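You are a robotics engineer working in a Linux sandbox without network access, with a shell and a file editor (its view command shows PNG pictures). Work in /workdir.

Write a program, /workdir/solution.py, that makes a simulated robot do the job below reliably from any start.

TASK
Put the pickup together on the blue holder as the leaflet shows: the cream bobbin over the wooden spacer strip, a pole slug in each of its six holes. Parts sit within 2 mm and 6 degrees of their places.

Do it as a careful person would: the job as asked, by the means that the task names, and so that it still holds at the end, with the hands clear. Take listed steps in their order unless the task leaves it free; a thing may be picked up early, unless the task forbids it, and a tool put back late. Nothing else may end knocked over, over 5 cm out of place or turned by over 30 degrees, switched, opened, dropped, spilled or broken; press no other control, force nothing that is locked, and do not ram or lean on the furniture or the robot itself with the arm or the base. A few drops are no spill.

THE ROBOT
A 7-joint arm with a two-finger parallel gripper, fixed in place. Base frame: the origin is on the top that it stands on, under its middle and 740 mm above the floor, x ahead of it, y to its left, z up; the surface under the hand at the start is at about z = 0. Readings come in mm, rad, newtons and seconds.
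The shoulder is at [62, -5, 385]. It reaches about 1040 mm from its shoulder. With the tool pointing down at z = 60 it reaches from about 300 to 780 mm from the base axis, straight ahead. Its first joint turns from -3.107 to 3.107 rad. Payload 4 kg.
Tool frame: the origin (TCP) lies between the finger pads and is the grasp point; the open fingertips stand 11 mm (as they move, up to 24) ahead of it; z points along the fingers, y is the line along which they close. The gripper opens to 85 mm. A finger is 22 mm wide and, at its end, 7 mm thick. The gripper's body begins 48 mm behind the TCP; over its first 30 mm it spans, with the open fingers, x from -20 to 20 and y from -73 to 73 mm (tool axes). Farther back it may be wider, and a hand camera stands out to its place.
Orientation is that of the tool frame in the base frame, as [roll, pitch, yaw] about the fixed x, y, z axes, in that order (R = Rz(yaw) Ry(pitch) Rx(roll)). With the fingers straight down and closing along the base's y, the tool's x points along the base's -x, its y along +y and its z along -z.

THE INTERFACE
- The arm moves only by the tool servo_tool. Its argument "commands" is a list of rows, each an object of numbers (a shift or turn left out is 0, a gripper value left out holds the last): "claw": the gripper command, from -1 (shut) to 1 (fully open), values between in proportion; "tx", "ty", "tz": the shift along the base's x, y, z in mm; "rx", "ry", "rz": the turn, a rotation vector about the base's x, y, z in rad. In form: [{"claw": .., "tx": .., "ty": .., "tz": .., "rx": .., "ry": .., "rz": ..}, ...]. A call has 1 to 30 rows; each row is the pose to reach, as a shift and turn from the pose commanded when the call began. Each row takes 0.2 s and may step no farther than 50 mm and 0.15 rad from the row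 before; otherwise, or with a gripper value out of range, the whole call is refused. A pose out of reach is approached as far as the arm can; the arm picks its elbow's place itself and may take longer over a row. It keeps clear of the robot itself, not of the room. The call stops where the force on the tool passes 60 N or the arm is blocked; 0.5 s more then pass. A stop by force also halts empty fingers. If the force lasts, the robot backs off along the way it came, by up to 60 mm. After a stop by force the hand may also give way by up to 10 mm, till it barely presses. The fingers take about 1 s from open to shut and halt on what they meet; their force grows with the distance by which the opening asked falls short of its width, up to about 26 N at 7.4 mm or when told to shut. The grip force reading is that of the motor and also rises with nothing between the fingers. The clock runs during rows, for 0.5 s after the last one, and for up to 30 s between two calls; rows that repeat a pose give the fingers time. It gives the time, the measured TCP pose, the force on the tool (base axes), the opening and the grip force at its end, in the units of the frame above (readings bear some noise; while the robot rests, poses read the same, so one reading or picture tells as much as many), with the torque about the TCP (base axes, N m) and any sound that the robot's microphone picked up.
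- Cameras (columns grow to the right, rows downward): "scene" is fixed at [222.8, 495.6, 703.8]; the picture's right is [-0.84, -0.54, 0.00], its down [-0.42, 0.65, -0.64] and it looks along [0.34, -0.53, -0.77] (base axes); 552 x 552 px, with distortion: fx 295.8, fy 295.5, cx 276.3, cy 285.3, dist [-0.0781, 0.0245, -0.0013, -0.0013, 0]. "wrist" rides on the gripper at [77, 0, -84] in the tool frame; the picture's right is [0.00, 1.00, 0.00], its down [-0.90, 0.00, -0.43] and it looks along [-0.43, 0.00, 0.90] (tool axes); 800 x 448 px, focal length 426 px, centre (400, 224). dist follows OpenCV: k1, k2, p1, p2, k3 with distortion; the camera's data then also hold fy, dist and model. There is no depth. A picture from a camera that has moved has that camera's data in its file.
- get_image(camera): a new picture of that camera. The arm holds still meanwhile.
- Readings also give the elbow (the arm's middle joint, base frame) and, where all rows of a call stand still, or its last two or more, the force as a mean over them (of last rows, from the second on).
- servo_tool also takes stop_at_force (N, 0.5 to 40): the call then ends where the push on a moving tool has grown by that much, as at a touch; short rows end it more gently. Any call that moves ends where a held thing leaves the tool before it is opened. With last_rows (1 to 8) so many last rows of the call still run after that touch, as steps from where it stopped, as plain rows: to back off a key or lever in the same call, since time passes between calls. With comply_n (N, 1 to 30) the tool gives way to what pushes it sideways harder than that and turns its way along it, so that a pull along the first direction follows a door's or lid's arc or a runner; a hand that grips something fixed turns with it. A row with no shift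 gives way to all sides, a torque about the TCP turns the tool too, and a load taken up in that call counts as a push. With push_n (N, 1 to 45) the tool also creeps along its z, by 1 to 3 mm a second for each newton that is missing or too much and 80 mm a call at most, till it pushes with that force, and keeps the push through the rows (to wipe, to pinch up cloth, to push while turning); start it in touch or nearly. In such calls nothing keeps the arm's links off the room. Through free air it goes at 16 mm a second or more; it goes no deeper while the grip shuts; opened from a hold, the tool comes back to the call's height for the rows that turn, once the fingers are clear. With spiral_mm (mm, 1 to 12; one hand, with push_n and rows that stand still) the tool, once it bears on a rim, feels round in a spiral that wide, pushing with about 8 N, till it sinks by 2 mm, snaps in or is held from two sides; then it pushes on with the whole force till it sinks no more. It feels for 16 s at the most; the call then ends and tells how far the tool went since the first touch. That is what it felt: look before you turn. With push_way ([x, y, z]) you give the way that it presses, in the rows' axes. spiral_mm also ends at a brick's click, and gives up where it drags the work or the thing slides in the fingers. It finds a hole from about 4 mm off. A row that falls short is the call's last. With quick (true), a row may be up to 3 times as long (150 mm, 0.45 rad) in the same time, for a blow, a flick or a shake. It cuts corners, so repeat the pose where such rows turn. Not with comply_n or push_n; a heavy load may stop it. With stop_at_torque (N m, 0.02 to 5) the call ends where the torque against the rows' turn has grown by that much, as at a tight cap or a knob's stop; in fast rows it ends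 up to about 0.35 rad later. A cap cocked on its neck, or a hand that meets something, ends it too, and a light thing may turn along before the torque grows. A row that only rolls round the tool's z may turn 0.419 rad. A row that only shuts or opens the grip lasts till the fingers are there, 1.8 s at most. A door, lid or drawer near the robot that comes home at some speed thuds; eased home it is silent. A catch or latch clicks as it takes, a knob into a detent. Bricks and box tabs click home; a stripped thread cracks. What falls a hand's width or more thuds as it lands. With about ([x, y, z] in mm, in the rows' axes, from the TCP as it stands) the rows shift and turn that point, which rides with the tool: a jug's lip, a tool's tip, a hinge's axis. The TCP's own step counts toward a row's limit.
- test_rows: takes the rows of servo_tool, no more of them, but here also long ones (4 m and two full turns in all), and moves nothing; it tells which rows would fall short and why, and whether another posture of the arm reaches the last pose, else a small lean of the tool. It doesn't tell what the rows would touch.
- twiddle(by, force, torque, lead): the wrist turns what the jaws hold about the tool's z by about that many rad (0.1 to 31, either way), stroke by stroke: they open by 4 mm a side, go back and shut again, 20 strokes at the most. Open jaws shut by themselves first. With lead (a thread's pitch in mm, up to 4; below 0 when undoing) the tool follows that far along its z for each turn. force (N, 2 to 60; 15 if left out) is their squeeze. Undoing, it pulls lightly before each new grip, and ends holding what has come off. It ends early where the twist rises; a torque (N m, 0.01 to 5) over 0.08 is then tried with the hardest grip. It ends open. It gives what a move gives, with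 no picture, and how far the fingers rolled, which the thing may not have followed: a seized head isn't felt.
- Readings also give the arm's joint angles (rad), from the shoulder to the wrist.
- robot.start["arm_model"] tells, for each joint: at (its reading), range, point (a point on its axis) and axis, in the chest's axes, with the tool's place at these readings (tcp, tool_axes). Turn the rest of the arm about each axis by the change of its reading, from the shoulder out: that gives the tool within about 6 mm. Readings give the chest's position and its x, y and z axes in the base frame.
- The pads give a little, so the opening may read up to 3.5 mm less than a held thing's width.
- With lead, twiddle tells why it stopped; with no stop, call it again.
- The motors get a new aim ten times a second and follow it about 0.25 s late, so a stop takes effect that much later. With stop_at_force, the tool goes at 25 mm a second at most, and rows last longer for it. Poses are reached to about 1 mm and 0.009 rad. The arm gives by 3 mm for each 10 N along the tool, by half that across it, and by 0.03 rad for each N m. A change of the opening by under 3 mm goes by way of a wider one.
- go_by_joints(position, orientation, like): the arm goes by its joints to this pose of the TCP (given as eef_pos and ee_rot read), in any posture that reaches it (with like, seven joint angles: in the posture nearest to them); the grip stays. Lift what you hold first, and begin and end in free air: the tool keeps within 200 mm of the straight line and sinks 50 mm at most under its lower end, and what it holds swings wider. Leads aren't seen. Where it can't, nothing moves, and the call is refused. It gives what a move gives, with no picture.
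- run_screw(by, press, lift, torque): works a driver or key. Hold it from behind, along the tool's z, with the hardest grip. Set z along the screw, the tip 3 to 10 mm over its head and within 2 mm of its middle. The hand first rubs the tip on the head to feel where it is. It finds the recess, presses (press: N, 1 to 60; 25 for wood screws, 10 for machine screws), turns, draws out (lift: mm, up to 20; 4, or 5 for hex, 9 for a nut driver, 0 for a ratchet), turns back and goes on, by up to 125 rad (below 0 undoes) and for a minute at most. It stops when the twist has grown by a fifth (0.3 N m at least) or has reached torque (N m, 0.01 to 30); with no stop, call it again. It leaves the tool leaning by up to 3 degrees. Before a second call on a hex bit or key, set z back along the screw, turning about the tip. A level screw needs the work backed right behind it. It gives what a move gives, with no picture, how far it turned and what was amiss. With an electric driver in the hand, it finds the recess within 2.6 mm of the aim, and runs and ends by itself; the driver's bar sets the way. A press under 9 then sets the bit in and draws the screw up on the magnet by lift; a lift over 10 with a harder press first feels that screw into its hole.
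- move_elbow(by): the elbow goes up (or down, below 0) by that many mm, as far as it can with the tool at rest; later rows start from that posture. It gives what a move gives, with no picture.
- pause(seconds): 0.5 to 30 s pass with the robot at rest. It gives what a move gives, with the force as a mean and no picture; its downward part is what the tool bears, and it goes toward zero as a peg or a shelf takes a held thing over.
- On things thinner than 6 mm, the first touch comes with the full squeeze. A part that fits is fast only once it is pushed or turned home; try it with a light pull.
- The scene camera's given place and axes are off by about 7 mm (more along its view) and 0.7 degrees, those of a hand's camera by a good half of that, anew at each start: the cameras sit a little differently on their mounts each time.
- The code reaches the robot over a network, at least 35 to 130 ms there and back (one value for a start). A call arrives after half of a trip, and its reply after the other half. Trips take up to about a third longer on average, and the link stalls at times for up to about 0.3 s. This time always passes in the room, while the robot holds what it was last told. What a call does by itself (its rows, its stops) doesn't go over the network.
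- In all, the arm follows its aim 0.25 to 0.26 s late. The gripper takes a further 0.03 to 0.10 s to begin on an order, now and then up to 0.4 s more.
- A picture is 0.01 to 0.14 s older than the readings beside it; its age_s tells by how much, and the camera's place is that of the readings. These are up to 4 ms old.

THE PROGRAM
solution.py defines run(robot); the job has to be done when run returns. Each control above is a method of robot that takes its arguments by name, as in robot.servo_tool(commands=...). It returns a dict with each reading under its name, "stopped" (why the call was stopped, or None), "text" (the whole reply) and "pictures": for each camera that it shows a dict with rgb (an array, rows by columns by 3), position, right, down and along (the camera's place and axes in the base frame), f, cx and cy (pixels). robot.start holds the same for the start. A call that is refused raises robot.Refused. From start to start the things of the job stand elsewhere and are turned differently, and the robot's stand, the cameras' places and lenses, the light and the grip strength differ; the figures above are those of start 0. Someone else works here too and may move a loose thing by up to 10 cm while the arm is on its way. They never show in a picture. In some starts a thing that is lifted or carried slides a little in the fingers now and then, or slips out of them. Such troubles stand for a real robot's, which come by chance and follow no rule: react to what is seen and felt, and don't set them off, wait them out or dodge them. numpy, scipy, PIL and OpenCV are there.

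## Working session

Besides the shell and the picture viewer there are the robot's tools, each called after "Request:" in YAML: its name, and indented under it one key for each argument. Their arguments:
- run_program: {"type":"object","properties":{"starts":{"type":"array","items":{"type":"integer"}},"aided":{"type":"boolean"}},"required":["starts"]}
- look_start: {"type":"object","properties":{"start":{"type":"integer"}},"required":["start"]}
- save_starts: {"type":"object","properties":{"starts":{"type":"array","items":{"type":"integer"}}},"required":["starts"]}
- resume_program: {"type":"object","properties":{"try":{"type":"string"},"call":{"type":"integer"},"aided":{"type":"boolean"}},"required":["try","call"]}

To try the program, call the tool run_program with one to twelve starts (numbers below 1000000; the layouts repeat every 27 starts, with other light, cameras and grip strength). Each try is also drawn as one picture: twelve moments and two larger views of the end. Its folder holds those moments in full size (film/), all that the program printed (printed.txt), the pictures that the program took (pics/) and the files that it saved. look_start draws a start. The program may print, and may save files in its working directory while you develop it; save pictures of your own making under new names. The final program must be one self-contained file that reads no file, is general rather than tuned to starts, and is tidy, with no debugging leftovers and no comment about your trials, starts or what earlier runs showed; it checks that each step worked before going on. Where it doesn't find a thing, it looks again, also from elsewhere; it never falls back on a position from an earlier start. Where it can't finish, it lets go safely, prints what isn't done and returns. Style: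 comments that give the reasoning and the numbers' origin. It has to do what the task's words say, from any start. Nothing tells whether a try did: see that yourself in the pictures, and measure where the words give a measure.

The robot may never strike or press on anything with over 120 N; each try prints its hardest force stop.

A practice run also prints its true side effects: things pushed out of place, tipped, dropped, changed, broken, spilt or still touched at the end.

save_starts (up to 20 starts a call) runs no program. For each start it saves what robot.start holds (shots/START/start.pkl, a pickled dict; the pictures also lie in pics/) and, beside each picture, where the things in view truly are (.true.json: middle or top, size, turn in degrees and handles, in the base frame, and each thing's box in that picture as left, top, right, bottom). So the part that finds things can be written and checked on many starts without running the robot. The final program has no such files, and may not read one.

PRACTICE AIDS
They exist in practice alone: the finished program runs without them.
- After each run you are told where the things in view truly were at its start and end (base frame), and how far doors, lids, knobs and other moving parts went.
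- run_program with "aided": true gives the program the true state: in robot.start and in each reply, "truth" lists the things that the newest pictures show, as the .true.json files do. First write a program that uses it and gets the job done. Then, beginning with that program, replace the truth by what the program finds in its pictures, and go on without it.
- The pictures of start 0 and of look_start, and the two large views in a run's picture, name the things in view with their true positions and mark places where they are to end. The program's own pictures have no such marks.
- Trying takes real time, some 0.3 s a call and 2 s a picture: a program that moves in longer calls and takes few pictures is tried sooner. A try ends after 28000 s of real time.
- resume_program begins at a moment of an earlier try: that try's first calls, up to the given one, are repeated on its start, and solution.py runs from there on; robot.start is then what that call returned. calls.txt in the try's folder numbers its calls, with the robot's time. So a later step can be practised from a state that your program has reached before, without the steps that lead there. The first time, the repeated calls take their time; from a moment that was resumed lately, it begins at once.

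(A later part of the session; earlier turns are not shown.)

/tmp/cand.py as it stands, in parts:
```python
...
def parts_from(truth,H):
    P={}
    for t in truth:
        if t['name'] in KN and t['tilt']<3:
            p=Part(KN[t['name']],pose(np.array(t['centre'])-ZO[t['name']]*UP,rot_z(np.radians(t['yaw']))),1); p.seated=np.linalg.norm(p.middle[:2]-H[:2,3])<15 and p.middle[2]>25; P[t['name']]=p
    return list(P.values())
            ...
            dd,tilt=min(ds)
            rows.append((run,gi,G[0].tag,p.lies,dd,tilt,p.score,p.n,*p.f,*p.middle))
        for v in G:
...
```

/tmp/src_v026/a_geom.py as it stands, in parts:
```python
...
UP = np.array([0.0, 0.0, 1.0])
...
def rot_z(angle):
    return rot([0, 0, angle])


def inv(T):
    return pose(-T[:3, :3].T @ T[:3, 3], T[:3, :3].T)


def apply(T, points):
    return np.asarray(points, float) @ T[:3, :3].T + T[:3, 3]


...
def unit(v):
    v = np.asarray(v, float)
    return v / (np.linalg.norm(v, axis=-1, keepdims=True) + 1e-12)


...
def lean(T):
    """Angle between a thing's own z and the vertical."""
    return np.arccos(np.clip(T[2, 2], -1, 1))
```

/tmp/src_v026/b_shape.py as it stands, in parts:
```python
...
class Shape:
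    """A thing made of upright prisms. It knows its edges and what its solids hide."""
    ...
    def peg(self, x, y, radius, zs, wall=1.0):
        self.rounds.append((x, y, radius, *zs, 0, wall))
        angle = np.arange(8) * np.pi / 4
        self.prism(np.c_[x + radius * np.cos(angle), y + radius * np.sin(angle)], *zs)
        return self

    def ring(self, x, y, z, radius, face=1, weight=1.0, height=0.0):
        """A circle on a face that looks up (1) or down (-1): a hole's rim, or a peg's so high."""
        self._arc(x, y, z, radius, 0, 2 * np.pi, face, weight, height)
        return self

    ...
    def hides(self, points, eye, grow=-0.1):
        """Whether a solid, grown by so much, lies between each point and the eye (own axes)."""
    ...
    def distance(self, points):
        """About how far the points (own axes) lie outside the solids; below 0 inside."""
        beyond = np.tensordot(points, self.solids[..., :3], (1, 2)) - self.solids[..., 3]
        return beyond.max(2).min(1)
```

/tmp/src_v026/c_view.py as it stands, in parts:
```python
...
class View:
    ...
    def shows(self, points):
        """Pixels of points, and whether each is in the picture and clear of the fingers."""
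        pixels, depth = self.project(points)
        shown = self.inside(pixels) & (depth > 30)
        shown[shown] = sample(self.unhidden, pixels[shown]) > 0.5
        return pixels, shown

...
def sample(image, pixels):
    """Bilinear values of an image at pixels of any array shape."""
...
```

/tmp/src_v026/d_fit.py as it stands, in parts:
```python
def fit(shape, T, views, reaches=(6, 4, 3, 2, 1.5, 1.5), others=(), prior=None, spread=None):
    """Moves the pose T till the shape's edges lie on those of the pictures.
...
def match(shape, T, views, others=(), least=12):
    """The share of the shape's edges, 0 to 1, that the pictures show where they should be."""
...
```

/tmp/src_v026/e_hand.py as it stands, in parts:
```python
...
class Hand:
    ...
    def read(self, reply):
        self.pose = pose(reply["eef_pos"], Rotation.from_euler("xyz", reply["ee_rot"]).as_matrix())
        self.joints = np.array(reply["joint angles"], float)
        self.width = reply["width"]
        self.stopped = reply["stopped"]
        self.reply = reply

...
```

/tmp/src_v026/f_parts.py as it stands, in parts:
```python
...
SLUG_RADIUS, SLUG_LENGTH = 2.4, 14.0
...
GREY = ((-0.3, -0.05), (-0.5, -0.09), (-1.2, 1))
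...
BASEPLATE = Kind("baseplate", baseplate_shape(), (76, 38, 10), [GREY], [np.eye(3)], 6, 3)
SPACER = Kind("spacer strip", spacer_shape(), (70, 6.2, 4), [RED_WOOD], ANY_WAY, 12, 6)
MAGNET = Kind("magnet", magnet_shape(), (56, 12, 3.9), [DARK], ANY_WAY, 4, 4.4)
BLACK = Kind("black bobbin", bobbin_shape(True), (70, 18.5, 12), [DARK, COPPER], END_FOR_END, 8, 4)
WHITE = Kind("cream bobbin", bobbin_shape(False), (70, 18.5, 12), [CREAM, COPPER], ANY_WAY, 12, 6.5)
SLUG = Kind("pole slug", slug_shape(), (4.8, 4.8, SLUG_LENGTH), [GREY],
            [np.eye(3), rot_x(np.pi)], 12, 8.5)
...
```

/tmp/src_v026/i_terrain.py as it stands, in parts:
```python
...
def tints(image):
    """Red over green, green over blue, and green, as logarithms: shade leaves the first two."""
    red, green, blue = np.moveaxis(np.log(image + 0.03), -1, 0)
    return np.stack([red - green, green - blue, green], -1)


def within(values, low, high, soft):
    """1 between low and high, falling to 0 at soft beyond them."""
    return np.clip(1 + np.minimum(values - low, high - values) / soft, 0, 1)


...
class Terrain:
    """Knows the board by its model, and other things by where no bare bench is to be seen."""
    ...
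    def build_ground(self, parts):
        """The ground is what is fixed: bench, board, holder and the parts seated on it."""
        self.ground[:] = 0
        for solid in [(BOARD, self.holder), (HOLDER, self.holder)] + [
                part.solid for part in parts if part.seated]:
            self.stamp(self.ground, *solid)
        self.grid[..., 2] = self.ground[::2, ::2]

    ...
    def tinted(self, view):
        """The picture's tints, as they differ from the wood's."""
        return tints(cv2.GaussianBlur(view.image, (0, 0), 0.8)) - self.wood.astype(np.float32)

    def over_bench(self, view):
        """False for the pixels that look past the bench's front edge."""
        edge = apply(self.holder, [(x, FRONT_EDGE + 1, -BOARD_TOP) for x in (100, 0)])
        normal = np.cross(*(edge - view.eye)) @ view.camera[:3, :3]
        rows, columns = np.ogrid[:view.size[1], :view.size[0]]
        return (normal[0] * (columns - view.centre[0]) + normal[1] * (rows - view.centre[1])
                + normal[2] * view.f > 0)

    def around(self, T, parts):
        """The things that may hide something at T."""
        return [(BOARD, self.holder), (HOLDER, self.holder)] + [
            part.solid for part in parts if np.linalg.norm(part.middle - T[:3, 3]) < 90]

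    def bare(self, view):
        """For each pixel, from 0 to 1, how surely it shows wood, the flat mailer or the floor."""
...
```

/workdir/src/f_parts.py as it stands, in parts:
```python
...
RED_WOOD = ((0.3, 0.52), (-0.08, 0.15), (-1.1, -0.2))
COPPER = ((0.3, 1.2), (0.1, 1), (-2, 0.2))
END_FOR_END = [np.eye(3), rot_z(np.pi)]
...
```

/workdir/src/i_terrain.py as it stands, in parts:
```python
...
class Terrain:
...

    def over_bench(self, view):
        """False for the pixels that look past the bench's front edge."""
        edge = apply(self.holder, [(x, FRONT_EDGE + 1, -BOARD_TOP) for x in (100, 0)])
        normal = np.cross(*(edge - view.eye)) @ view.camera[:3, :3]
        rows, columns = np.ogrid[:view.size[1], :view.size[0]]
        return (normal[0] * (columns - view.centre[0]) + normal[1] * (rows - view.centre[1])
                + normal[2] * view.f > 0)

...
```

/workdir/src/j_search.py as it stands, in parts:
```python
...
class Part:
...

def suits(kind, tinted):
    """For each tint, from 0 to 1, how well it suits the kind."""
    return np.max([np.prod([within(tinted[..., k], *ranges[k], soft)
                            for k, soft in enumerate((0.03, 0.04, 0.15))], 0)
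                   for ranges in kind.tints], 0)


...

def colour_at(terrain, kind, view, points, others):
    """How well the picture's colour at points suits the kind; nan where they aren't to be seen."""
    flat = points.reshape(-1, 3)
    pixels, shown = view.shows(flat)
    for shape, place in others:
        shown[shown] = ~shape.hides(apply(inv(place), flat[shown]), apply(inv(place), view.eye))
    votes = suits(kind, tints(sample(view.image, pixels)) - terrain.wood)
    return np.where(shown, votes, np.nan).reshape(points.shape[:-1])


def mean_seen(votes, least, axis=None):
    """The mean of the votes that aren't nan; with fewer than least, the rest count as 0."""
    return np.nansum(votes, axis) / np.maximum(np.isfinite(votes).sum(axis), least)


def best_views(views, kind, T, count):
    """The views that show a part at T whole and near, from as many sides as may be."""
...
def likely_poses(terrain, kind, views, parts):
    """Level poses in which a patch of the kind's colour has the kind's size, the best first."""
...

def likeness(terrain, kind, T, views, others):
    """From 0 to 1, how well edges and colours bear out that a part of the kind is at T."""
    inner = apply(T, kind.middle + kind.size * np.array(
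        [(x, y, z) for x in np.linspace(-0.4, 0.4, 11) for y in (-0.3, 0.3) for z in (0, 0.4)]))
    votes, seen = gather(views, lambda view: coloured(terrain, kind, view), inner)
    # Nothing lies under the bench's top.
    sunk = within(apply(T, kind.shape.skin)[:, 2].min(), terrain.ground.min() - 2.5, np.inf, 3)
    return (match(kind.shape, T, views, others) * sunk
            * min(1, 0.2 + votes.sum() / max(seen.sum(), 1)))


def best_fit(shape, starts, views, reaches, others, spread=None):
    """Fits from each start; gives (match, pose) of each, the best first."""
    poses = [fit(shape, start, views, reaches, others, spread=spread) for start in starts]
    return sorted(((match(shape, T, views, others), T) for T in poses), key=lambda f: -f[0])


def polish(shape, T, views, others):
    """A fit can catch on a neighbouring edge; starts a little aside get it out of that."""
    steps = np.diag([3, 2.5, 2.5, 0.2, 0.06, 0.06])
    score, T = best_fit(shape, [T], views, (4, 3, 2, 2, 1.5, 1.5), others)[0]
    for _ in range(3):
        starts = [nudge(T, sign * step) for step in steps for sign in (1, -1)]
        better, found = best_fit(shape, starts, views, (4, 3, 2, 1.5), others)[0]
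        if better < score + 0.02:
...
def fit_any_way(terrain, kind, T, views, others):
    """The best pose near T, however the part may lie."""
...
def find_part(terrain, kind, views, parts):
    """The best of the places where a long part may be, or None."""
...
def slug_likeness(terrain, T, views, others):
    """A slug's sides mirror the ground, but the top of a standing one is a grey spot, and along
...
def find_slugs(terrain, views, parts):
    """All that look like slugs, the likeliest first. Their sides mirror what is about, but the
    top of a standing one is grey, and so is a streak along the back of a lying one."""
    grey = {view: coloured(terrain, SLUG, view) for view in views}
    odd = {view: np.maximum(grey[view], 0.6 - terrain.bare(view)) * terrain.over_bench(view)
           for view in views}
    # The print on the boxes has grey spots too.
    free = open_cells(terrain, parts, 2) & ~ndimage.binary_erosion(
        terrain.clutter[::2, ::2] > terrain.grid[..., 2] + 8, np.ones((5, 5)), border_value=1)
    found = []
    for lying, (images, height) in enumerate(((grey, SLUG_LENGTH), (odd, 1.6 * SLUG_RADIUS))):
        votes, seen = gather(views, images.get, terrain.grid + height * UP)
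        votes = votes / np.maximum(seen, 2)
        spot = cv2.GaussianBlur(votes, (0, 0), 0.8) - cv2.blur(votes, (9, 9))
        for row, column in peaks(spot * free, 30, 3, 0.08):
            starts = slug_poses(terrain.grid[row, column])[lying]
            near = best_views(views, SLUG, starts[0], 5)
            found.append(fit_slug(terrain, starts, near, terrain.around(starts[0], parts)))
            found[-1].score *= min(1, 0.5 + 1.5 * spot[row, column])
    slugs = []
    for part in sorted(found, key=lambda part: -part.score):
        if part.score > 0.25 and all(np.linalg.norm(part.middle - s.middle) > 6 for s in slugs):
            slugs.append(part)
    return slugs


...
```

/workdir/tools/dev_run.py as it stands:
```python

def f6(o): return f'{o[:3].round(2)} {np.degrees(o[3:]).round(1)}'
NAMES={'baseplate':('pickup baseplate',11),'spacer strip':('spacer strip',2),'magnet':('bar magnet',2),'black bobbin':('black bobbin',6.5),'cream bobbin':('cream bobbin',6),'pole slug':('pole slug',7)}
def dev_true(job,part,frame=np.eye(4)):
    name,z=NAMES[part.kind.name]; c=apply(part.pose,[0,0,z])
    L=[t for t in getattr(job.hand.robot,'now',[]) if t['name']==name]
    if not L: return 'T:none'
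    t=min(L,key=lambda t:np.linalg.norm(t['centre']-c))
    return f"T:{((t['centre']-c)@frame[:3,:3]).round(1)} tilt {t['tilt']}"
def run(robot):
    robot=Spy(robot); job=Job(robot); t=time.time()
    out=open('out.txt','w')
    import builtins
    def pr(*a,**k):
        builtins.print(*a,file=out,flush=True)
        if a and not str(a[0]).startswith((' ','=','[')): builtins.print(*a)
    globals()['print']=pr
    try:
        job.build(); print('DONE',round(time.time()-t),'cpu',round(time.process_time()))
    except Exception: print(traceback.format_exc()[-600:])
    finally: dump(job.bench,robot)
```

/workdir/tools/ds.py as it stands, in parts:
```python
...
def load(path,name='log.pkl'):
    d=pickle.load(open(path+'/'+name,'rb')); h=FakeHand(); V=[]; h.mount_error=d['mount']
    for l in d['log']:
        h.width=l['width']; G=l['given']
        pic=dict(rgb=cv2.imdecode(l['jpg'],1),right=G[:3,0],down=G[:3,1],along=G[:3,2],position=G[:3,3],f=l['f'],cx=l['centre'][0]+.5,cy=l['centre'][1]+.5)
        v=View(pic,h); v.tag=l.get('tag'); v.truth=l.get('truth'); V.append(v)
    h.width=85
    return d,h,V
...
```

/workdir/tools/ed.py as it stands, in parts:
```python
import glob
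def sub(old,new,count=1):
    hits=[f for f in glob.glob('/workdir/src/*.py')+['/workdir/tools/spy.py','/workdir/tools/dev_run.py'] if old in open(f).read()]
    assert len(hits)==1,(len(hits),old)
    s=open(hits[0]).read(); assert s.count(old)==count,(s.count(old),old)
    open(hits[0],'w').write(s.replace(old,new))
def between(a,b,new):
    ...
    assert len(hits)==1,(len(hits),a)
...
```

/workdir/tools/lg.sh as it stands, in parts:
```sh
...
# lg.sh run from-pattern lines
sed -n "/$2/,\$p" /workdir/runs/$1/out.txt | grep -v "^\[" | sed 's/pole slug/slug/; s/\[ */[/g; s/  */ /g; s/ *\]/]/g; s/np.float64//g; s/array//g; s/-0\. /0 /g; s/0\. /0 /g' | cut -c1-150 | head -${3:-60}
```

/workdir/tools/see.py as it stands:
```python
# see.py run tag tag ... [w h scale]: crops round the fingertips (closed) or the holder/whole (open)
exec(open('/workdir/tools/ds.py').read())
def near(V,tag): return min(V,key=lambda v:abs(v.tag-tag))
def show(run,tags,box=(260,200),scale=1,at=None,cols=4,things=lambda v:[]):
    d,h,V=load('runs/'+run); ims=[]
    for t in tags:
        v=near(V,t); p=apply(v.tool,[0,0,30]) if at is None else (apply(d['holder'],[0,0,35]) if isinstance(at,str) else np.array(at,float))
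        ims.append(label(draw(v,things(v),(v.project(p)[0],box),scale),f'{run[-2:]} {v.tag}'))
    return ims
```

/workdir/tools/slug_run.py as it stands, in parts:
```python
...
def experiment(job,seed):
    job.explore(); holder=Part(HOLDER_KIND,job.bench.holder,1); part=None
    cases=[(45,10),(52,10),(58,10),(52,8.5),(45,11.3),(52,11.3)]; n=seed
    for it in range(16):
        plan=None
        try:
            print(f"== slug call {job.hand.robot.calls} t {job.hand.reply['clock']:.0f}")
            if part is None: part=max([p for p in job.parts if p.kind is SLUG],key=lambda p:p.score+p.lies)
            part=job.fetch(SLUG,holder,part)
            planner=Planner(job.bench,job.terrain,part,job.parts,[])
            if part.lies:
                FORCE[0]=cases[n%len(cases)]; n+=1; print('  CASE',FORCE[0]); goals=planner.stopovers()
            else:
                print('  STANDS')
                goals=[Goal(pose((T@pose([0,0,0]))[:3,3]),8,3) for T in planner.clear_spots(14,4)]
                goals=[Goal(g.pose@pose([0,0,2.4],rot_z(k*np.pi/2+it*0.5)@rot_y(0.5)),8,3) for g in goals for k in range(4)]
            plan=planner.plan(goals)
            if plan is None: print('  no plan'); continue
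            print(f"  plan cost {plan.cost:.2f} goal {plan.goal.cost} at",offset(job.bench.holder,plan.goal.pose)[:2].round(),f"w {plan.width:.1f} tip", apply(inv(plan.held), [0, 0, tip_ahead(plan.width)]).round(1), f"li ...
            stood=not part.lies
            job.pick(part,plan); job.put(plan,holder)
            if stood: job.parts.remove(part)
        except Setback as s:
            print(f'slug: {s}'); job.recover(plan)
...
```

View /workdir/pics/m.png

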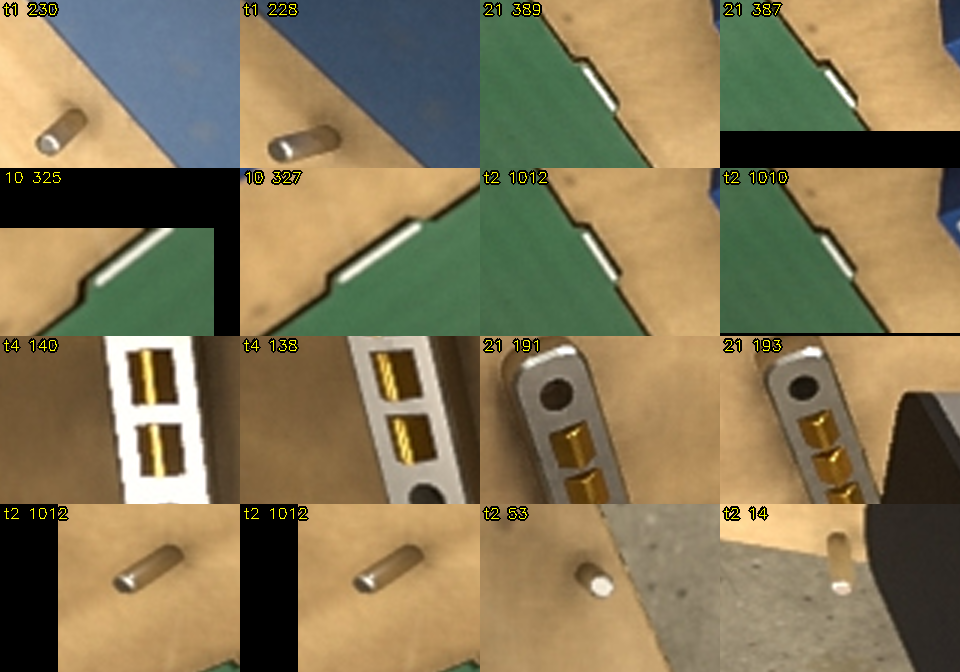

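```bash
cd /workdir; cat > /tmp/e.py <<'E'
import sys; sys.path.insert(0,'/workdir/tools')
from ed import *
between('def mean_seen(','def best_views(','''def mean_seen(votes, least, otherwise=0.0):
    """The mean of the votes that aren't nan, made up to at least so many with another value."""
    count = np.isfinite(votes).sum()
    return (np.nansum(votes) + otherwise * max(least - count, 0)) / max(count, least)


''')
between('def slug_likeness(','def find_slugs(','''def slug_likeness(terrain, T, views, others):
    """A slug's sides mirror the ground, but the top of a standing one is a grey spot, and along
    a lying one runs a grey streak. Unlike other things' edges, these end on all four sides."""
    standing = abs(T[2, 2]) > 0.7
    middle, votes, body = apply(T, SLUG.middle), [], []
    for view in views:
        sight = unit(middle - view.eye)
        across = unit(np.cross(sight, T[:3, 0 if standing else 2]))
        if standing:
            along, spot = np.cross(across, sight), middle + (SLUG_LENGTH / 2 + 0.2) * UP
            rows = [(0, 1, 0.5), (5, 2, 0), (-5, 2, 0), (0, 0, 1), (0, 0, 1)]
            long, end, wide = 1, 5, 0.5
        else:
            along, spot = T[:3, 2], middle - SLUG_RADIUS * sight
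            long, end, wide = 4, 11, 1
        inner = np.array([[spot + a * long * along + b * wide * across for b in (-1.6, -0.8, 0, 0.8, 1.6)] for a in (-1, 0, 1)])
        if standing:
            inner[..., 2] = spot[2]
        zones = [inner] + [inner + s * 6 * across for s in (1, -1)] + [(inner - spot) * 1 + spot + (s * end - np.array([-1, 0, 1]) * (long - 1))[:, None, None] * along for s in (1, -1)]
        votes.append(np.fmax.reduce(colour_at(terrain, SLUG, view, np.array(zones), others), 2))
        px, shown = view.shows(inner.reshape(-1, 3))
        body.append(np.where(shown, sample(terrain.bare(view), px), np.nan))
    votes = np.hstack(votes)
    return [mean_seen(votes[0], 6)] + [mean_seen(side, 3, 0.5) for side in votes[1:]] + [mean_seen(np.array(body), 5)]


SLUG_TOP = Shape(1.2).ring(0, 0, SLUG_LENGTH - 0.3, 2.3)


def fit_slug(terrain, starts, views, others):
    """A slug either stands or lies on something level; only the mailer's 2 mm aren't known."""
    standing = abs(starts[0][2, 2]) > 0.7
    spread = [5, 5, 1, 0.002, 0.002, 0.002] if standing else [1, 5, 5, 0.5, 0.002, 0.002]
    _, T = best_fit(SLUG.shape, starts, views, (5, 4, 3, 2), others, spread)[0]
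    score, T = best_fit(SLUG.shape, [T], views, (2, 1.5, 1.5), others, spread)[0]
    p = Part(SLUG, T, score)
    p.f = (match(SLUG_TOP, T, views, others, 30) if standing else 0, match(SLUG.shape, T, views, others, 60), 0, *(slug_likeness(terrain, T, views, others) if views else np.zeros(6)))
    return p


''')
E
python3 /tmp/e.py; python3 - <<'E'
import re
s=open('/workdir/src/j_search.py').read()
print(s.count('SLUG_TOP'))
s=s.replace('SLUG_TOP = Shape(1.2).ring(0, 0, SLUG_LENGTH - 0.3, 2.3)','SLUG_TOP = Shape(1.2).ring(0, 0, SLUG_LENGTH - 0.3, 2.3).peg(0, 0, 1, (0, 1), 0)')
open('/workdir/src/j_search.py','w').write(s)
E
time (timeout 560 python3 /tmp/cand.py /tmp/c1.pkl 025_start7 025_start21 025_start23 025_start4 024_start12 &  timeout 560 python3 /tmp/cand.py /tmp/c2.pkl 025_start0 025_start26 025_start6 025_start10 024_start2 024_start1; wait) >/dev/null
cat > /tmp/an.py <<'E'
import pickle,numpy as np
np.set_printoptions(precision=2,suppress=True,linewidth=200)
R=pickle.load(open('/tmp/c1.pkl','rb'))+pickle.load(open('/tmp/c2.pkl','rb'))
A=np.array([r[1:] for r in R],float); names=[r[0] for r in R]
gi,tag,lies,dd,tilt,old,n,top,m60,_,inn=A[:,:11].T; out=A[:,11:15]; body=A[:,15]
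true=(dd<2.6)&((tilt>45)==(lies>0)); false=(dd>9)
blob=(inn-out.max(1)).clip(0)
S={'m60':m60,'top':top,'blob':blob,'blob*m':blob*m60,'blob*top':blob*top,'b*mt':blob*(top+m60)/2,'b*m*body':blob*m60*(1-body),'body':body}
for L in (0,1):
    sel=(lies==L)&(n>=3)
    print('lying' if L else 'standing',(true&sel).sum(),(false&sel).sum())
    for k,s in S.items():
        print('  ',k.ljust(9),'true',np.percentile(s[true&sel],[0,3,10,50,90]),'false',np.sort(s[false&sel])[[-100,-30,-10,-3,-1]])
for L,s in ((0,S['b*mt']),(1,S['b*m*body'])):
    print('worst false',L)
    for i in np.argsort(-s*false*(lies==L))[:6]: print(names[i],A[i,[1,3,6,7,8,10,11,12,13,14,15]],A[i,16:].round())
    print('worst true')
    for i in np.argsort(s+9*~(true&(lies==L)&(n>=3)))[:5]: print(names[i],A[i,[1,3,6,7,8,10,11,12,13,14,15]],A[i,16:].round())
E
python3 /tmp/an.py | sed 's/  */ /g'
```

```text
2
standing 146 1414
 m60 true [0.25 0.38 0.43 0.57 0.72] false [0.33 0.39 0.45 0.47 0.52]
 top true [0.24 0.33 0.37 0.5 0.63] false [0.36 0.44 0.53 0.55 0.62]
 blob true [0.04 0.5 0.66 0.93 1. ] false [0.5 0.73 0.89 0.98 1. ]
 blob*m true [0.02 0.29 0.35 0.48 0.65] false [0.1 0.2 0.25 0.29 0.31]
 blob*top true [0.02 0.23 0.31 0.43 0.57] false [0.1 0.2 0.31 0.38 0.45]
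 b*mt true [0.02 0.28 0.34 0.46 0.59] false [0.11 0.2 0.28 0.33 0.35]
 b*m*body true [0.01 0.18 0.26 0.43 0.62] false [0.09 0.17 0.23 0.29 0.29]
 body true [0. 0. 0. 0.11 0.32] false [0.45 0.67 0.81 0.97 1. ]
lying 23 1516
 m60 true [0.28 0.31 0.38 0.51 0.64] false [0.41 0.51 0.6 0.65 0.82]
 top true [0. 0. 0. 0. 0.] false [0. 0. 0. 0. 0.]
 blob true [0.17 0.3 0.39 0.86 1. ] false [0.2 0.53 0.89 1. 1. ]
 blob*m true [0.09 0.12 0.15 0.45 0.57] false [0.06 0.17 0.31 0.38 0.44]
 blob*top true [0. 0. 0. 0. 0.] false [0. 0. 0. 0. 0.]
 b*mt true [0.04 0.06 0.07 0.23 0.29] false [0.03 0.09 0.15 0.19 0.22]
 b*m*body true [0.03 0.06 0.11 0.3 0.41] false [0.04 0.12 0.21 0.25 0.33]
 body true [0.09 0.09 0.2 0.29 0.59] false [0.61 0.77 0.86 0.9 0.97]
worst false 0
025_start21 [303. 99. 5. 0.45 0.25 1. 0. 0. 0. 0. 0. ] [ 543. -204. 5.]
025_start21 [383. 99. 3. 0.39 0.32 0.97 0. 0. 0. 0. 0.39] [ 557. -272. 6.]
025_start21 [303. 99. 2. 0.42 0.34 0.89 0. 0.01 0. 0. 0. ] [ 414. -204. 6.]
025_start21 [191. 99. 4. 0.62 0.33 0.69 0. 0. 0. 0. 0. ] [ 377. -166. 8.]
025_start21 [191. 99. 5. 0.38 0.26 1. 0. 0. 0. 0. 0. ] [ 543. -203. 6.]
025_start21 [383. 99. 3. 0.56 0.37 0.74 0. 0. 0.07 0. 0. ] [ 391. -182. 8.]
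worst true
024_start2 [2. 0.31 5. 0.47 0.52 0.93 0. 0.89 0.49 0.31 0.53] [409. 523. 7.]
025_start4 [2. 0.26 5. 0.5 0.6 0.69 0.22 0.25 0.22 0.18 0.15] [619. 97. 7.]
024_start2 [515. 1.58 5. 0.32 0.45 0.67 0. 0. 0. 0. 0.38] [402. 359. 15.]
025_start26 [2. 1.08 5. 0.47 0.53 0.53 0. 0. 0. 0. 0.46] [553. 169. 7.]
025_start7 [2. 0.4 5. 0.3 0.48 0.72 0. 0. 0. 0. 0.33] [452. 316. 16.]
worst false 1
025_start21 [383. 99. 3. 0. 0.44 1. 0. 0. 0. 0. 0.25] [ 356. -108. 2.]
024_start12 [346. 91.19 2. 0. 0.35 1. 0. 0.16 0. 0. 0. ] [528. 234. 3.]
024_start2 [1004. 99. 2. 0. 0.41 1. 0. 0. 0.09 0. 0.24] [326. 173. 1.]
024_start12 [478. 99. 4. 0. 0.4 1. 0. 0. 0.11 0.01 0.2 ] [326. 173. 1.]
025_start7 [654. 99. 2. 0. 0.32 1. 0. 0. 0. 0. 0.22] [325. 172. 0.]
025_start23 [ 2. 99. 5. 0. 0.38 1. 0. 0. 0. 0. 0.35] [ 353. -107. 1.]
worst true
025_start21 [427. 1.95 4. 0. 0.51 0.67 0. 0.5 0. 0. 0.6 ] [ 580. -101. 10.]
025_start26 [94. 2.59 4. 0. 0.28 1. 0. 0. 0. 0.5 0.45] [771. -72. 4.]
025_start4 [132. 2.15 5. 0. 0.38 0.87 0. 0. 0.5 0. 0.29] [333. 88. 2.]
025_start21 [468. 2.44 4. 0. 0.48 0.81 0. 0. 0. 0. 0.64] [ 581. -100. 11.]
025_start21 [2. 1.17 5. 0. 0.57 0.86 0. 0. 0. 0.5 0.33] [483. 124. 3.]
real	4m2.531s
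user	7m16.543s
sys	0m2.152s
```

```bash
cd /workdir; cat > /tmp/e.py <<'E'
import sys; sys.path.insert(0,'/workdir/tools')
from ed import *
between('def colour_at(','def mean_seen(','''def colour_at(terrain, kind, view, points, others):
    """How well the picture's colour at points suits the kind; nan where they aren't to be seen."""
    flat = points.reshape(-1, 3)
    pixels, shown = view.shows(flat)
    for shape, place in others:
        shown[shown] = ~shape.hides(apply(inv(place), flat[shown]), apply(inv(place), view.eye))
    votes = suits(kind, tints(sample(view.image, pixels)) - terrain.wood)
    return np.where(shown, votes * terrain.over_bench(view, *pixels.T), np.nan).reshape(points.shape[:-1])


''')
sub('''    def over_bench(self, view):
        """False for the pixels that look past the bench's front edge."""
''','''    def over_bench(self, view, columns=None, rows=None):
        """False for the pixels (of all, if none are given) that look past the bench's edge."""
''')
sub('''        rows, columns = np.ogrid[:view.size[1], :view.size[0]]
''','''        if columns is None:
            rows, columns = np.ogrid[:view.size[1], :view.size[0]]
''')
between('def slug_likeness(','def find_slugs(','''def slug_likeness(terrain, T, views, others):
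    """A slug's sides mirror the ground, but the top of a standing one is a grey spot, and along
    a lying one runs a grey streak. Unlike other things' edges, these end on all four sides."""
    standing, middle = abs(T[2, 2]) > 0.7, apply(T, SLUG.middle)
    stations, lanes = np.meshgrid([-1, 0, 1], np.linspace(-1.6, 1.6, 5), indexing="ij")
    long, wide, end = (1, 0.5, 5) if standing else (4, 1, 11)
    zones = np.array([np.dstack([x + length * stations, y + wide * lanes]) for x, y, length in (
        (0, 0, long), (0, 6, long), (0, -6, long), (end, 0, 1), (-end, 0, 1))])
    votes = [np.zeros((5, 0))]
    for view in views:
        sight = unit(middle - view.eye)
        across = unit(np.cross(sight, T[:3, 0 if standing else 2]))
        if standing:
            points = middle + 7.2 * UP + zones @ [np.cross(across, sight), across]
            points[0, ..., 2] = middle[2] + 7.2
        else:
            points = middle - SLUG_RADIUS * sight + zones @ [T[:3, 2], across]
        votes.append(np.fmax.reduce(colour_at(terrain, SLUG, view, points, others), 2))
    spot, *sides = np.hstack(votes)
    # One side may have a grey neighbour.
    sides = np.sort([mean_seen(side, 3, 0.3) for side in sides]) @ [0, 0, 0.65, 0.35]
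    # The ends and screws of bigger things look much alike, but have no free air round them.
    ring = middle + [rot_z(k * np.pi / 8) @ [9, 0, 0] for k in range(16)]
    taken = terrain.read(terrain.clutter, ring) > terrain.read(terrain.ground, ring) + 6
    for shape, place in others:
        taken &= shape.distance(apply(inv(place), ring)) > 4
    return (match(SLUG.shape, T, views, others, 60) * max(mean_seen(spot, 6) - sides, 0)
            * max(1 - 1.5 * taken.mean(), 0.5))


def fit_slug(terrain, starts, views, others):
    """A slug either stands or lies on something level; only the mailer's 2 mm aren't known."""
    standing = abs(starts[0][2, 2]) > 0.7
    spread = [5, 5, 1, 0.002, 0.002, 0.002] if standing else [1, 5, 5, 0.5, 0.002, 0.002]
    _, T = best_fit(SLUG.shape, starts, views, (5, 4, 3, 2), others, spread)[0]
    T = fit(SLUG.shape, T, views, (2, 1.5, 1.5), others, spread=spread)
    return Part(SLUG, T, slug_likeness(terrain, T, views, others))


''')
sub('''            found[-1].score *= min(1, 0.5 + 1.5 * spot[row, column])
''','')
sub('part.score > 0.25 and all(np.linalg.norm(part.middle - s.middle) > 6','part.score > 0.15 and all(np.linalg.norm(part.middle - s.middle) > 7')
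E
python3 /tmp/e.py; sed -i 's/p.n,\*p.f,/p.n,/' /tmp/cand.py
time (timeout 560 python3 /tmp/cand.py /tmp/c1.pkl 025_start7 025_start21 025_start23 025_start4 024_start12 &  timeout 560 python3 /tmp/cand.py /tmp/c2.pkl 025_start0 025_start26 025_start6 025_start10 024_start2 024_start1; wait) >/dev/null
cat > /tmp/an.py <<'E'
import pickle,numpy as np
np.set_printoptions(precision=2,suppress=True,linewidth=200)
R=pickle.load(open('/tmp/c1.pkl','rb'))+pickle.load(open('/tmp/c2.pkl','rb'))
A=np.array([r[1:] for r in R],float); names=[r[0] for r in R]
gi,tag,lies,dd,tilt,s,n=A[:,:7].T
true=(dd<2.6)&((tilt>45)==(lies>0)); false=(dd>9)
for L in (0,1):
    sel=(lies==L)&(n>=3)
    print('lying' if L else 'standing',(true&sel).sum(),(false&sel).sum())
    print('  true',np.percentile(s[true&sel],[0,3,10,50,90]),'false',np.sort(s[false&sel])[[-100,-30,-10,-3,-1]])
    print('worst false',L)
    for i in np.argsort(-s*false*(lies==L))[:5]: print(names[i],A[i,[1,3,5,6]],A[i,7:].round())
    print('worst true')
    for i in np.argsort(s+9*~(true&(lies==L)&(n>=3)))[:4]: print(names[i],A[i,[1,3,5,6]],A[i,7:].round())
    print('wrong attitude',np.sort(s[(dd<9)&((tilt>45)!=(lies>0))&(lies==L)])[-5:])
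E
python3 /tmp/an.py | sed 's/  */ /g'; grep -B3 "refit magnet.*T:\(none\|\[ *-\?[0-9][0-9]\)" runs/02[45]_*/out.txt | grep -v "base\|^--" | cut -c6-130 | sed 's/  */ /g; s/out.txt//; s/np.float64//; s/array//' | grep -v "refit magnet 0.[0-9]*>0.[012]" | head -50
```

```text
standing 146 1414
 true [0.25 0.29 0.35 0.49 0.65] false [0.09 0.13 0.16 0.19 0.21]
worst false 0
025_start21 [191. 99. 0.21 4. ] [ 551. -280. 5.]
025_start21 [303. 99. 0.21 3. ] [ 549. -285. 7.]
024_start2 [515. 18.85 0.19 3. ] [504. 378. 30.]
025_start21 [383. 99. 0.19 2. ] [ 552. -278. 6.]
025_start6 [319. 46.28 0.19 2. ] [455. 405. 57.]
worst true
025_start7 [1105. 0.62 0.25 5. ] [482. 349. 16.]
024_start2 [2. 0.31 0.26 5. ] [409. 523. 7.]
025_start26 [2. 1.08 0.29 5. ] [553. 169. 7.]
025_start7 [1032. 0.98 0.29 4. ] [482. 349. 16.]
wrong attitude [0.19 0.2 0.21 0.69 0.71]
lying 23 1516
 true [0.25 0.28 0.29 0.46 0.62] false [0.1 0.26 0.32 0.38 0.44]
worst false 1
025_start21 [383. 99. 0.44 3. ] [ 356. -108. 2.]
025_start0 [ 2. 99. 0.41 5. ] [ 356. -108. 3.]
025_start10 [317. 83.9 0.39 2. ] [378. 177. 3.]
025_start23 [ 2. 99. 0.38 5. ] [ 353. -107. 1.]
024_start12 [478. 99. 0.38 4. ] [326. 173. 1.]
worst true
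025_start26 [94. 2.59 0.25 4. ] [771. -72. 4.]
025_start21 [427. 1.95 0.29 4. ] [ 580. -101. 10.]
025_start4 [132. 1.76 0.29 5. ] [334. 91. 2.]
025_start4 [132. 2.15 0.29 5. ] [333. 88. 2.]
wrong attitude [0.18 0.18 0.19 0.21 0.33]
024_start12/- sighted 0.09 [0. 0. 0.] tool off [-0.46 0.83 -8.72]
024_start12/-magnet: it isn't under the fingers
024_start12/-== magnet call 238 t 282
025_start10/-magnet: stopped in row 4: the held thing left the tool; the commanded pose is now the measured one
025_start10/-== magnet call 219 t 257
025_start10/- search 6 [(([573., 168., 11.]), (0.51))]
025_start10/: refit magnet 0.51>0.35 moved [ 0.5 5.3 -2.1] lean 90.0 T:[-69.8 229.4 38. ] tilt 96
025_start10/- sighted 0.26 [0. 0. 0.] tool off [ 0.1 -0.21 -2.28]
025_start10/-magnet: the fingers met something beside it
025_start10/-== magnet call 254 t 294
025_start10/- search 6 [(([547., 371., 12.]), (0.89))]
025_start10/: refit magnet 0.89>0.41 moved [ 0. -0.1 0.2] lean 3.0 T:[-42.2 25.8 31.6] tilt 96
025_start10/-magnet: the fingers have no room at it
025_start10/-== magnet call 285 t 323
025_start10/: refit magnet 0.41>0.41 moved [5.3 0.3 1.2] lean 0.0 T:[-36.8 26.1 30.4] tilt 96
025_start10/-magnet: the fingers have no room at it
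025_start10/-== magnet call 291 t 330
025_start10/: refit magnet 0.41>0.46 moved [ 0.7 -0.3 -0.8] lean 0.0 T:[-36.2 25.8 31.2] tilt 96
025_start10/-magnet: the fingers have no room at it
025_start10/-== magnet call 297 t 338
025_start10/: refit magnet 0.46>0.42 moved [5.5 0.3 0.1] lean 0.0 T:[-30.7 26.1 31.1] tilt 96
025_start10/-magnet: the fingers have no room at it
025_start10/-== magnet call 303 t 344
025_start10/: refit magnet 0.42>0.38 moved [ 2.3 -0.2 -0.2] lean 0.0 T:[-28.4 25.9 31.2] tilt 96
025_start10/-magnet: the fingers have no room at it
025_start10/-== magnet call 309 t 350
025_start10/: refit magnet 0.38>0.42 moved [6. 0.1 0.1] lean 0.0 T:[-22.4 26. 31.1] tilt 96
025_start10/-magnet: the fingers have no room at it
025_start10/-== magnet call 315 t 357
025_start10/: refit magnet 0.42>0.34 moved [ 4.7 -0.1 0. ] lean 0.0 T:[-17.7 25.9 31.1] tilt 96
025_start10/- search 6 [(([445., 484., 18.]), (0.75))]
025_start10/: refit magnet 0.75>0.42 moved [-3.3 -0.4 -2.3] lean 0.0 T:[ 60.8 -89.4 28.6] tilt 96
025_start10/- grip 17.9 for 12.0
025_start10/-magnet: the fingers didn't get it
025_start10/-== magnet call 355 t 405
025_start10/: refit magnet 0.42>0.62 moved [ 8.5 -2.4 -1.6] lean 38.4 T:[ 59.2 -83. 33. ] tilt 96
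025_start10/- sighted 0.00 [0. 0. 0.] tool off [ 4.59 1.09 -13.19]
025_start10/-magnet: it isn't under the fingers
025_start10/-== magnet call 366 t 420
025_start10/: refit magnet 0.62>0.59 moved [-0.7 0.3 0.4] lean 32.1 T:[ 59.1 -83.8 32.8] tilt 96
025_start7/-== magnet call 176 t 226
025_start7/- search 6 [(([484., 393., 26.]), (0.53))]
025_start7/: refit magnet 0.53>0.54 moved [-6.3 -1.5 0.3] lean 19.7 T:[-17.1 -2.4 14.2] tilt 5
025_start7/-magnet: the fingers have no room at it
025_start7/-== magnet call 195 t 243
025_start7/: refit magnet 0.54>0.45 moved [-0.1 -0.4 -1.1] lean 18.1 T:[-17.1 -2.4 15.3] tilt 5
025_start7/-magnet: the fingers have no room at it
025_start7/-== magnet call 201 t 253
025_start7/: refit magnet 0.45>0.62 moved [ 0. 0.3 -1. ] lean 8.8 T:[-17.2 -1.5 16.1] tilt 5
025_start7/-magnet: the fingers have no room at it
real	3m38.300s
user	6m54.421s
sys	0m1.816s
```

```bash
cd /workdir; cat > /tmp/e.py <<'E'
import sys; sys.path.insert(0,'/workdir/tools')
from ed import *
between('def suits(kind, tinted):','def mean_seen(','''def suits(colours, tinted):
    """For each tint, from 0 to 1, how well it suits one of the colours."""
    return np.max([np.prod([within(tinted[..., k], *ranges[k], soft)
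                            for k, soft in enumerate((0.03, 0.04, 0.15))], 0)
                   for ranges in colours], 0)


def coloured(terrain, kind, view):
    return suits(kind.tints, terrain.tinted(view)) * terrain.over_bench(view)


def colour_at(terrain, colours, view, points, others):
    """How well the picture suits the colours at points; nan where they aren't to be seen."""
    flat = points.reshape(-1, 3)
    pixels, shown = view.shows(flat)
    for shape, place in others:
        shown[shown] = ~shape.hides(apply(inv(place), flat[shown]), apply(inv(place), view.eye))
    votes = suits(colours, tints(sample(view.image, pixels)) - terrain.wood)
    votes = np.where(shown, votes * terrain.over_bench(view, *pixels.T), np.nan)
    return votes.reshape(points.shape[:-1])


''')
sub('''        votes.append(np.fmax.reduce(colour_at(terrain, SLUG, view, points, others), 2))
    spot, *sides = np.hstack(votes)
''','''        votes.append(np.fmax.reduce(np.vstack([
            colour_at(terrain, [GREY], view, points, others),
            colour_at(terrain, [GREEN], view, points[1:3], others)]), 2))
    spot, *sides, left, right = np.hstack(votes)
    # On the green mailer's rim there is a white tab of about a slug's length.
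    tab = abs(mean_seen(left, 1) - mean_seen(right, 1)) * (not standing)
''')
sub('votes = [np.zeros((5, 0))]','votes = [np.zeros((7, 0))]')
sub('* max(1 - 1.5 * taken.mean(), 0.5))','* max(1 - 1.5 * taken.mean(), 0.5) * (1 - 0.55 * tab))')
sub('COPPER = (','GREEN = ((-0.75, -0.45), (-0.1, 0.1), (-3, 1))\nCOPPER = (')
between('def likeness(','def best_fit(','''def likeness(terrain, kind, T, views, others):
    """From 0 to 1, how well edges and colours bear out that a part of the kind is at T."""
    def colour(shares, beyond=0):
        points = apply(T, kind.middle + kind.size * np.array(shares) + [beyond, 0, 0])
        return np.array([colour_at(terrain, kind.tints, view, points, others) for view in views])

    inner = colour([(x, y, z) for x in np.linspace(-0.4, 0.4, 11) for y in (-0.3, 0.3)
                    for z in (0, 0.4)])
    # A longer thing or a shadow of the same colour goes on beyond the ends.
    ends = [mean_seen(colour([(s / 2, y, 0.4) for y in (-0.2, 0, 0.2)], 7 * s), 3, 0.5)
            for s in (1, -1)]
    # Nothing lies under the bench's top, or in something else.
    skin = apply(T, kind.shape.skin)
    sunk = terrain.ground.min() - skin[:, 2].min()
    for shape, place in others:
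        sunk = max(sunk, -np.percentile(shape.distance(apply(inv(place), skin[::5])), 5))
    p = (match(kind.shape, T, views, others, 1.5 * kind.size[0]), mean_seen(inner, 44), *ends, sunk)
    LAST[:] = p
    return (p[0] * within(sunk, -np.inf, 2.5, 3)
            * min(1, 0.2 + mean_seen(inner, 44)) * (1 - 0.4 * max(ends)))
LAST = []


''')
E
python3 /tmp/e.py
cat > /tmp/a.py <<'E'
__name__='x'
exec(open('/tmp/cand.py').read())
def near(V,a,b): return [v for v in V if a<v.tag<=b and v.width>80]
for run,cases in (('025_start10',[(219,236),(254,275),(315,335)]),('025_start7',[(176,190)])):
    d,h,V=load('runs/'+run); H=d['holder']; S=[v for v in V[:26] if v.width>80][:25]; T=Terrain(H,S)
    parts=[]
    for k in (BASEPLATE,BLACK,WHITE,SPACER,MAGNET):
        p=find_part(T,k,S,parts); 
        likeness(T,k,p.pose,best_views(S,k,p.pose,5),T.around(p.pose,parts))
        print(run,k.name,p.middle.round(),round(p.score,2),np.array(LAST)); parts.append(p)
    for a,b in cases:
        G=near(V,a,b+14); print([v.tag for v in G],[ (t['centre'],t['tilt']) for t in G[0].truth+G[3].truth if t['name']=='bar magnet'][:1])
        parts=[p for p in parts_from([t for v in V if v.tag<=G[-1].tag for t in v.truth],H) if p.kind is not MAGNET]; T.build_ground(parts)
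        R=G[:6]
        for T0 in likely_poses(T,MAGNET,R,parts):
            nr=best_views(R,MAGNET,T0,5); o=T.around(T0,parts); T1=fit_any_way(T,MAGNET,T0,nr,o)
            print('   ',apply(T1,MAGNET.middle).round(),round(np.degrees(lean(T1))),round(likeness(T,MAGNET,T1,nr,o),2),np.array(LAST))
E
python3 /tmp/a.py
```

```text
025_start10 baseplate [654. 455.  13.] 0.58 [0.65 0.93 0.28 0.21 0.17]
025_start10 black bobbin [450. 479.  15.] 0.67 [ 0.67  0.86  0.    0.   -0.16]
025_start10 cream bobbin [254. 432.   6.] 0.74 [0.74 0.96 0.   0.   0.26]
025_start10 spacer strip [660. 331.  20.] 0.66 [ 0.66  0.97  0.    0.   -0.97]
025_start10 magnet [396. 363.  11.] 0.83 [0.83 0.88 0.   0.   0.2 ]
[222, 224, 226, 228, 230, 232, 234, 236, 238, 240, 242, 244] [([505.0, 397.0, 44.0], 96)]
    [573. 167.  10.] 15 0.28 [ 0.47  1.    0.    1.   -5.71]
    [575. 196.  12.] 29 0.23 [ 0.38  0.93  1.    0.65 -5.88]
    [576. 214.   8.] 46 0.25 [0.41 0.82 1.   0.   0.41]
    [465. 189.   4.] 16 0.4 [ 0.7   0.47  0.35  0.   -0.05]
    [563. 150.  12.] 3 0.11 [ 0.22  0.66  0.    1.   -9.54]
    [444. 188.   4.] 19 0.31 [0.68 0.42 0.   0.62 0.08]
[257, 259, 261, 263, 265, 267, 269, 271, 273, 275, 277, 279, 281, 283, 285, 287, 289] [([505.0, 397.0, 44.0], 96)]
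    [547. 372.  12.] 5 0.0 [0.2  0.   0.5  0.   6.22]
    [508. 361.   5.] 19 0.01 [0.12 0.   0.5  0.   4.03]
    [493. 369.  15.] 20 0.0 [0.65 0.   0.   0.5  7.11]
    [573. 217.   4.] 8 0.12 [ 0.2   0.71  0.8   0.   -0.36]
    [488. 176.   4.] 8 0.2 [ 0.39  0.32  0.    0.   -1.05]
    [569. 373.   9.] 21 0.0 [0.04 0.   0.   0.5  4.02]
[317, 319, 321, 323, 325, 327, 329, 331, 333, 335, 337, 339] [([505.0, 397.0, 44.0], 96)]
    [442. 191.   7.] 84 0.34 [ 0.63  0.63  0.    0.89 -0.54]
    [464. 192.   7.] 83 0.39 [ 0.71  0.54  0.68  0.5  -0.53]
    [505. 397.  44.] 84 0.55 [ 0.61  0.76  0.17  0.   -0.08]
    [429. 191.   7.] 83 0.24 [ 0.46  0.51  0.    0.64 -0.52]
    [491. 383.  18.] 8 0.0 [0.33 0.   0.   0.5  7.78]
    [482. 193.   7.] 83 0.41 [ 0.67  0.59  0.58  0.5  -0.44]
025_start7 baseplate [568. 406.  14.] 0.52 [ 0.62  0.98  0.4   0.4  -0.24]
025_start7 black bobbin [520. 229.   6.] 0.61 [0.61 0.97 0.   0.   0.45]
025_start7 cream bobbin [332. 512.   5.] 0.58 [0.58 1.   0.   0.   1.05]
025_start7 spacer strip [610. 330.  19.] 0.57 [ 0.57  0.88  0.    0.   -0.74]
025_start7 magnet [492. 502.   7.] 0.66 [0.66 0.98 0.   0.   1.02]
[179, 181, 183, 185, 187, 189, 191, 193, 195, 197, 199, 201, 203] [([473.0, 392.0, 40.0], 5)]
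    [506. 183.   2.] 164 0.12 [0.22 0.93 0.88 0.5  2.95]
    [473. 391.  40.] 2 0.53 [0.57 0.89 0.16 0.11 1.02]
    [500. 165.  13.] 9 0.28 [ 0.44  0.91  0.48  0.92 -8.48]
    [493. 140.  21.] 35 0.16 [ 0.31  0.67  0.5   1.   -2.98]
    [521. 202.  -3.] 26 0.0 [0.16 0.9  1.   0.   9.75]
    [452. 394.  24.] 173 0.03 [0.18 0.   0.5  0.5  2.65]
```

```bash
cd /workdir; for f in runs/02[45]_*/out.txt; do echo "# $f" | cut -c8-20; sed -n '/== magnet/,/== black/p' $f | grep "plan cost\|  put\|  miss\|drag\|^magnet" | sed 's/\[ */[/g; s/  */ /g; s/ *\]/]/g; s/-0\. /0 /g; s/0\. /0 /g; s/plan cost//; s/lift.*\[.*//' | cut -c1-70 | head -9; done 2>&1 | head -120
```

```text
024_start0/ou
  1.80 goal 0.0 w 12.0 open 18.0 tip [-8. 0 1.9] lift 2.7 lean 0
magnet: the fingers didn't get it
  1.77 goal 0.0 w 12.0 open 21.0 tip [-8. 0 1.9] lift 2.7 lean 0
magnet: the fingers didn't get it
  1.86 goal 0.0 w 12.0 open 21.0 tip [-8. 0 1.9] lift 2.7 lean 0
magnet: the fingers didn't get it
  1.91 goal 0.0 w 12.0 open 21.0 tip [-8. 0 1.9] lift 2.7 lean 0
magnet: the fingers didn't get it
  1.91 goal 0.0 w 12.0 open 21.0 tip [-8. 0 1.9] lift 2.7 lean 0
024_start1/ou
  1.57 goal 0.0 w 12.0 open 21.0 tip [4. 0 1.9] lift 2.7 lean 0
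magnet: the fingers didn't get it
  1.54 goal 0.0 w 12.0 open 21.0 tip [0 0 1.9] lift 2.7 lean 0
magnet: the fingers didn't get it
  1.54 goal 0.0 w 12.0 open 21.0 tip [0 0 1.9] lift 2.7 lean 0
 put (0, 0) [0.25 0.12 9.46] True 
magnet: it slipped out of the fingers
 miss [-0.3 0.87 0.73] [0 0 0.1]
024_start12/o
  1.50 goal 0.0 w 12.0 open 21.0 tip [0 0 1.9] lift 2.7 lean 0
magnet: the fingers didn't get it
  1.50 goal 0.0 w 12.0 open 21.0 tip [0 0 1.9] lift 2.7 lean 0
magnet: it isn't under the fingers
  1.93 goal 0.0 w 12.0 open 18.0 tip [12. 0 1.9] lift 2.7 lean 0
magnet: the fingers didn't get it
  1.78 goal 0.0 w 12.0 open 21.0 tip [12. 0 1.9] lift 2.7 lean 0
magnet: the fingers didn't get it
  1.91 goal 0.0 w 12.0 open 21.0 tip [16. 0 1.9] lift 2.7 lean 0
024_start2/ou
  1.66 goal 0.0 w 12.0 open 21.0 tip [-4. 0 2.] lift 2.7 lean 3
magnet: the fingers didn't get it
  1.56 goal 0.0 w 12.0 open 21.0 tip [0 0 1.9] lift 2.7 lean 0
 put (0, 0) [0.06 0.23 2.37] True 
 miss [-0.05 -0.2 -1.01] [0 0 0.2]
024_start21/o
  1.75 goal 0.0 w 12.0 open 21.0 tip [0 0 2.] lift 2.7 lean 4
magnet: the fingers didn't get it
  1.91 goal 0.0 w 12.0 open 21.0 tip [0 0 2.4] lift 2.2 lean 4
magnet: the fingers didn't get it
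  1.77 goal 0.0 w 12.0 open 21.0 tip [4. 0 1.9] lift 2.7 lean 0
magnet: the fingers didn't get it
  1.97 goal 0.0 w 12.0 open 21.0 tip [16. 0 1.9] lift 2.7 lean 0
magnet: the fingers didn't get it
  2.65 goal 0.0 w 12.0 open 21.0 tip [16. 0 2.4] lift 2.2 lean 6
024_start30/o
  1.91 goal 0.0 w 12.0 open 21.0 tip [16. 0 1.9] lift 2.7 lean 0
 put (0, 0) [-0.46 -0.45 2.63] True 
 miss [0.4 0.65 0.69] [0 0 -0.]
025_start0/ou
  1.87 goal 0.0 w 12.0 open 18.0 tip [-8. 0 0.9] lift 3.7 lean 0
 put (0, 0) [-0.21 0.39 3.53] True 
 miss [0.52 -0.17 0.01] [0 0 -0.6]
025_start10/o
  4.01 goal 0.0 w 55.9 open 64.9 tip [0 6.5 6.6] lift 3.1 lean 25
 put (0, 0) [-0.07 -0.27 5.11] True 
 put (0, 0) [0.08 0.83 4.07] True 
 miss [0.04 -2.63 1.64] [-6.2 0.3 -0.1]
 drag [0 -2.6 0.] True
 miss [-0.33 -1.93 1.86] [0 0 -0.2]
 drag [-0.3 -1.9 0.] True
 miss [-0.23 -0.44 2.2] [-9.9 -0.5 -0.3]
  5.75 goal 0.0 w 55.9 open 64.9 tip [0.1 -10.6 7.8] lift 4.1 lean 45
025_start11/o
  1.58 goal 0.0 w 12.0 open 21.0 tip [0 0 0.9] lift 3.7 lean 0
 put (0, 0) [0.21 0.11 2.67] False 
 miss [-0.63 -0.5 -0.5] [0 0 -0.7]
025_start21/o
025_start23/o
025_start26/o
025_start4/ou
025_start6/ou
  3.94 goal 0.0 w 55.9 open 64.9 tip [0 6.9 6.2] lift 2.1 lean 25
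 put (0, 0) [0.34 0.07 3.63] True 
 miss [-0.58 -0.04 1.08] [-10.3 -1. -0.4]
 drag [-0.6 0 0.] True
 miss [-0.34 -0.32 0.66] [0 0 0.1]
025_start7/ou
  1.81 goal 0.0 w 12.0 open 21.0 tip [8. 0 1.] lift 4.2 lean 12
magnet: the fingers didn't get it
  1.81 goal 0.0 w 12.0 open 21.0 tip [-4. 0 0.9] lift 4.2 lean 12
magnet: it slipped out of the fingers
 drag [16.6 6.9 0.] False
magnet: the fingers have no room at it
 drag [18. 0 0.] False
magnet: the fingers have no room at it
 drag [18. 0 0.] False
```

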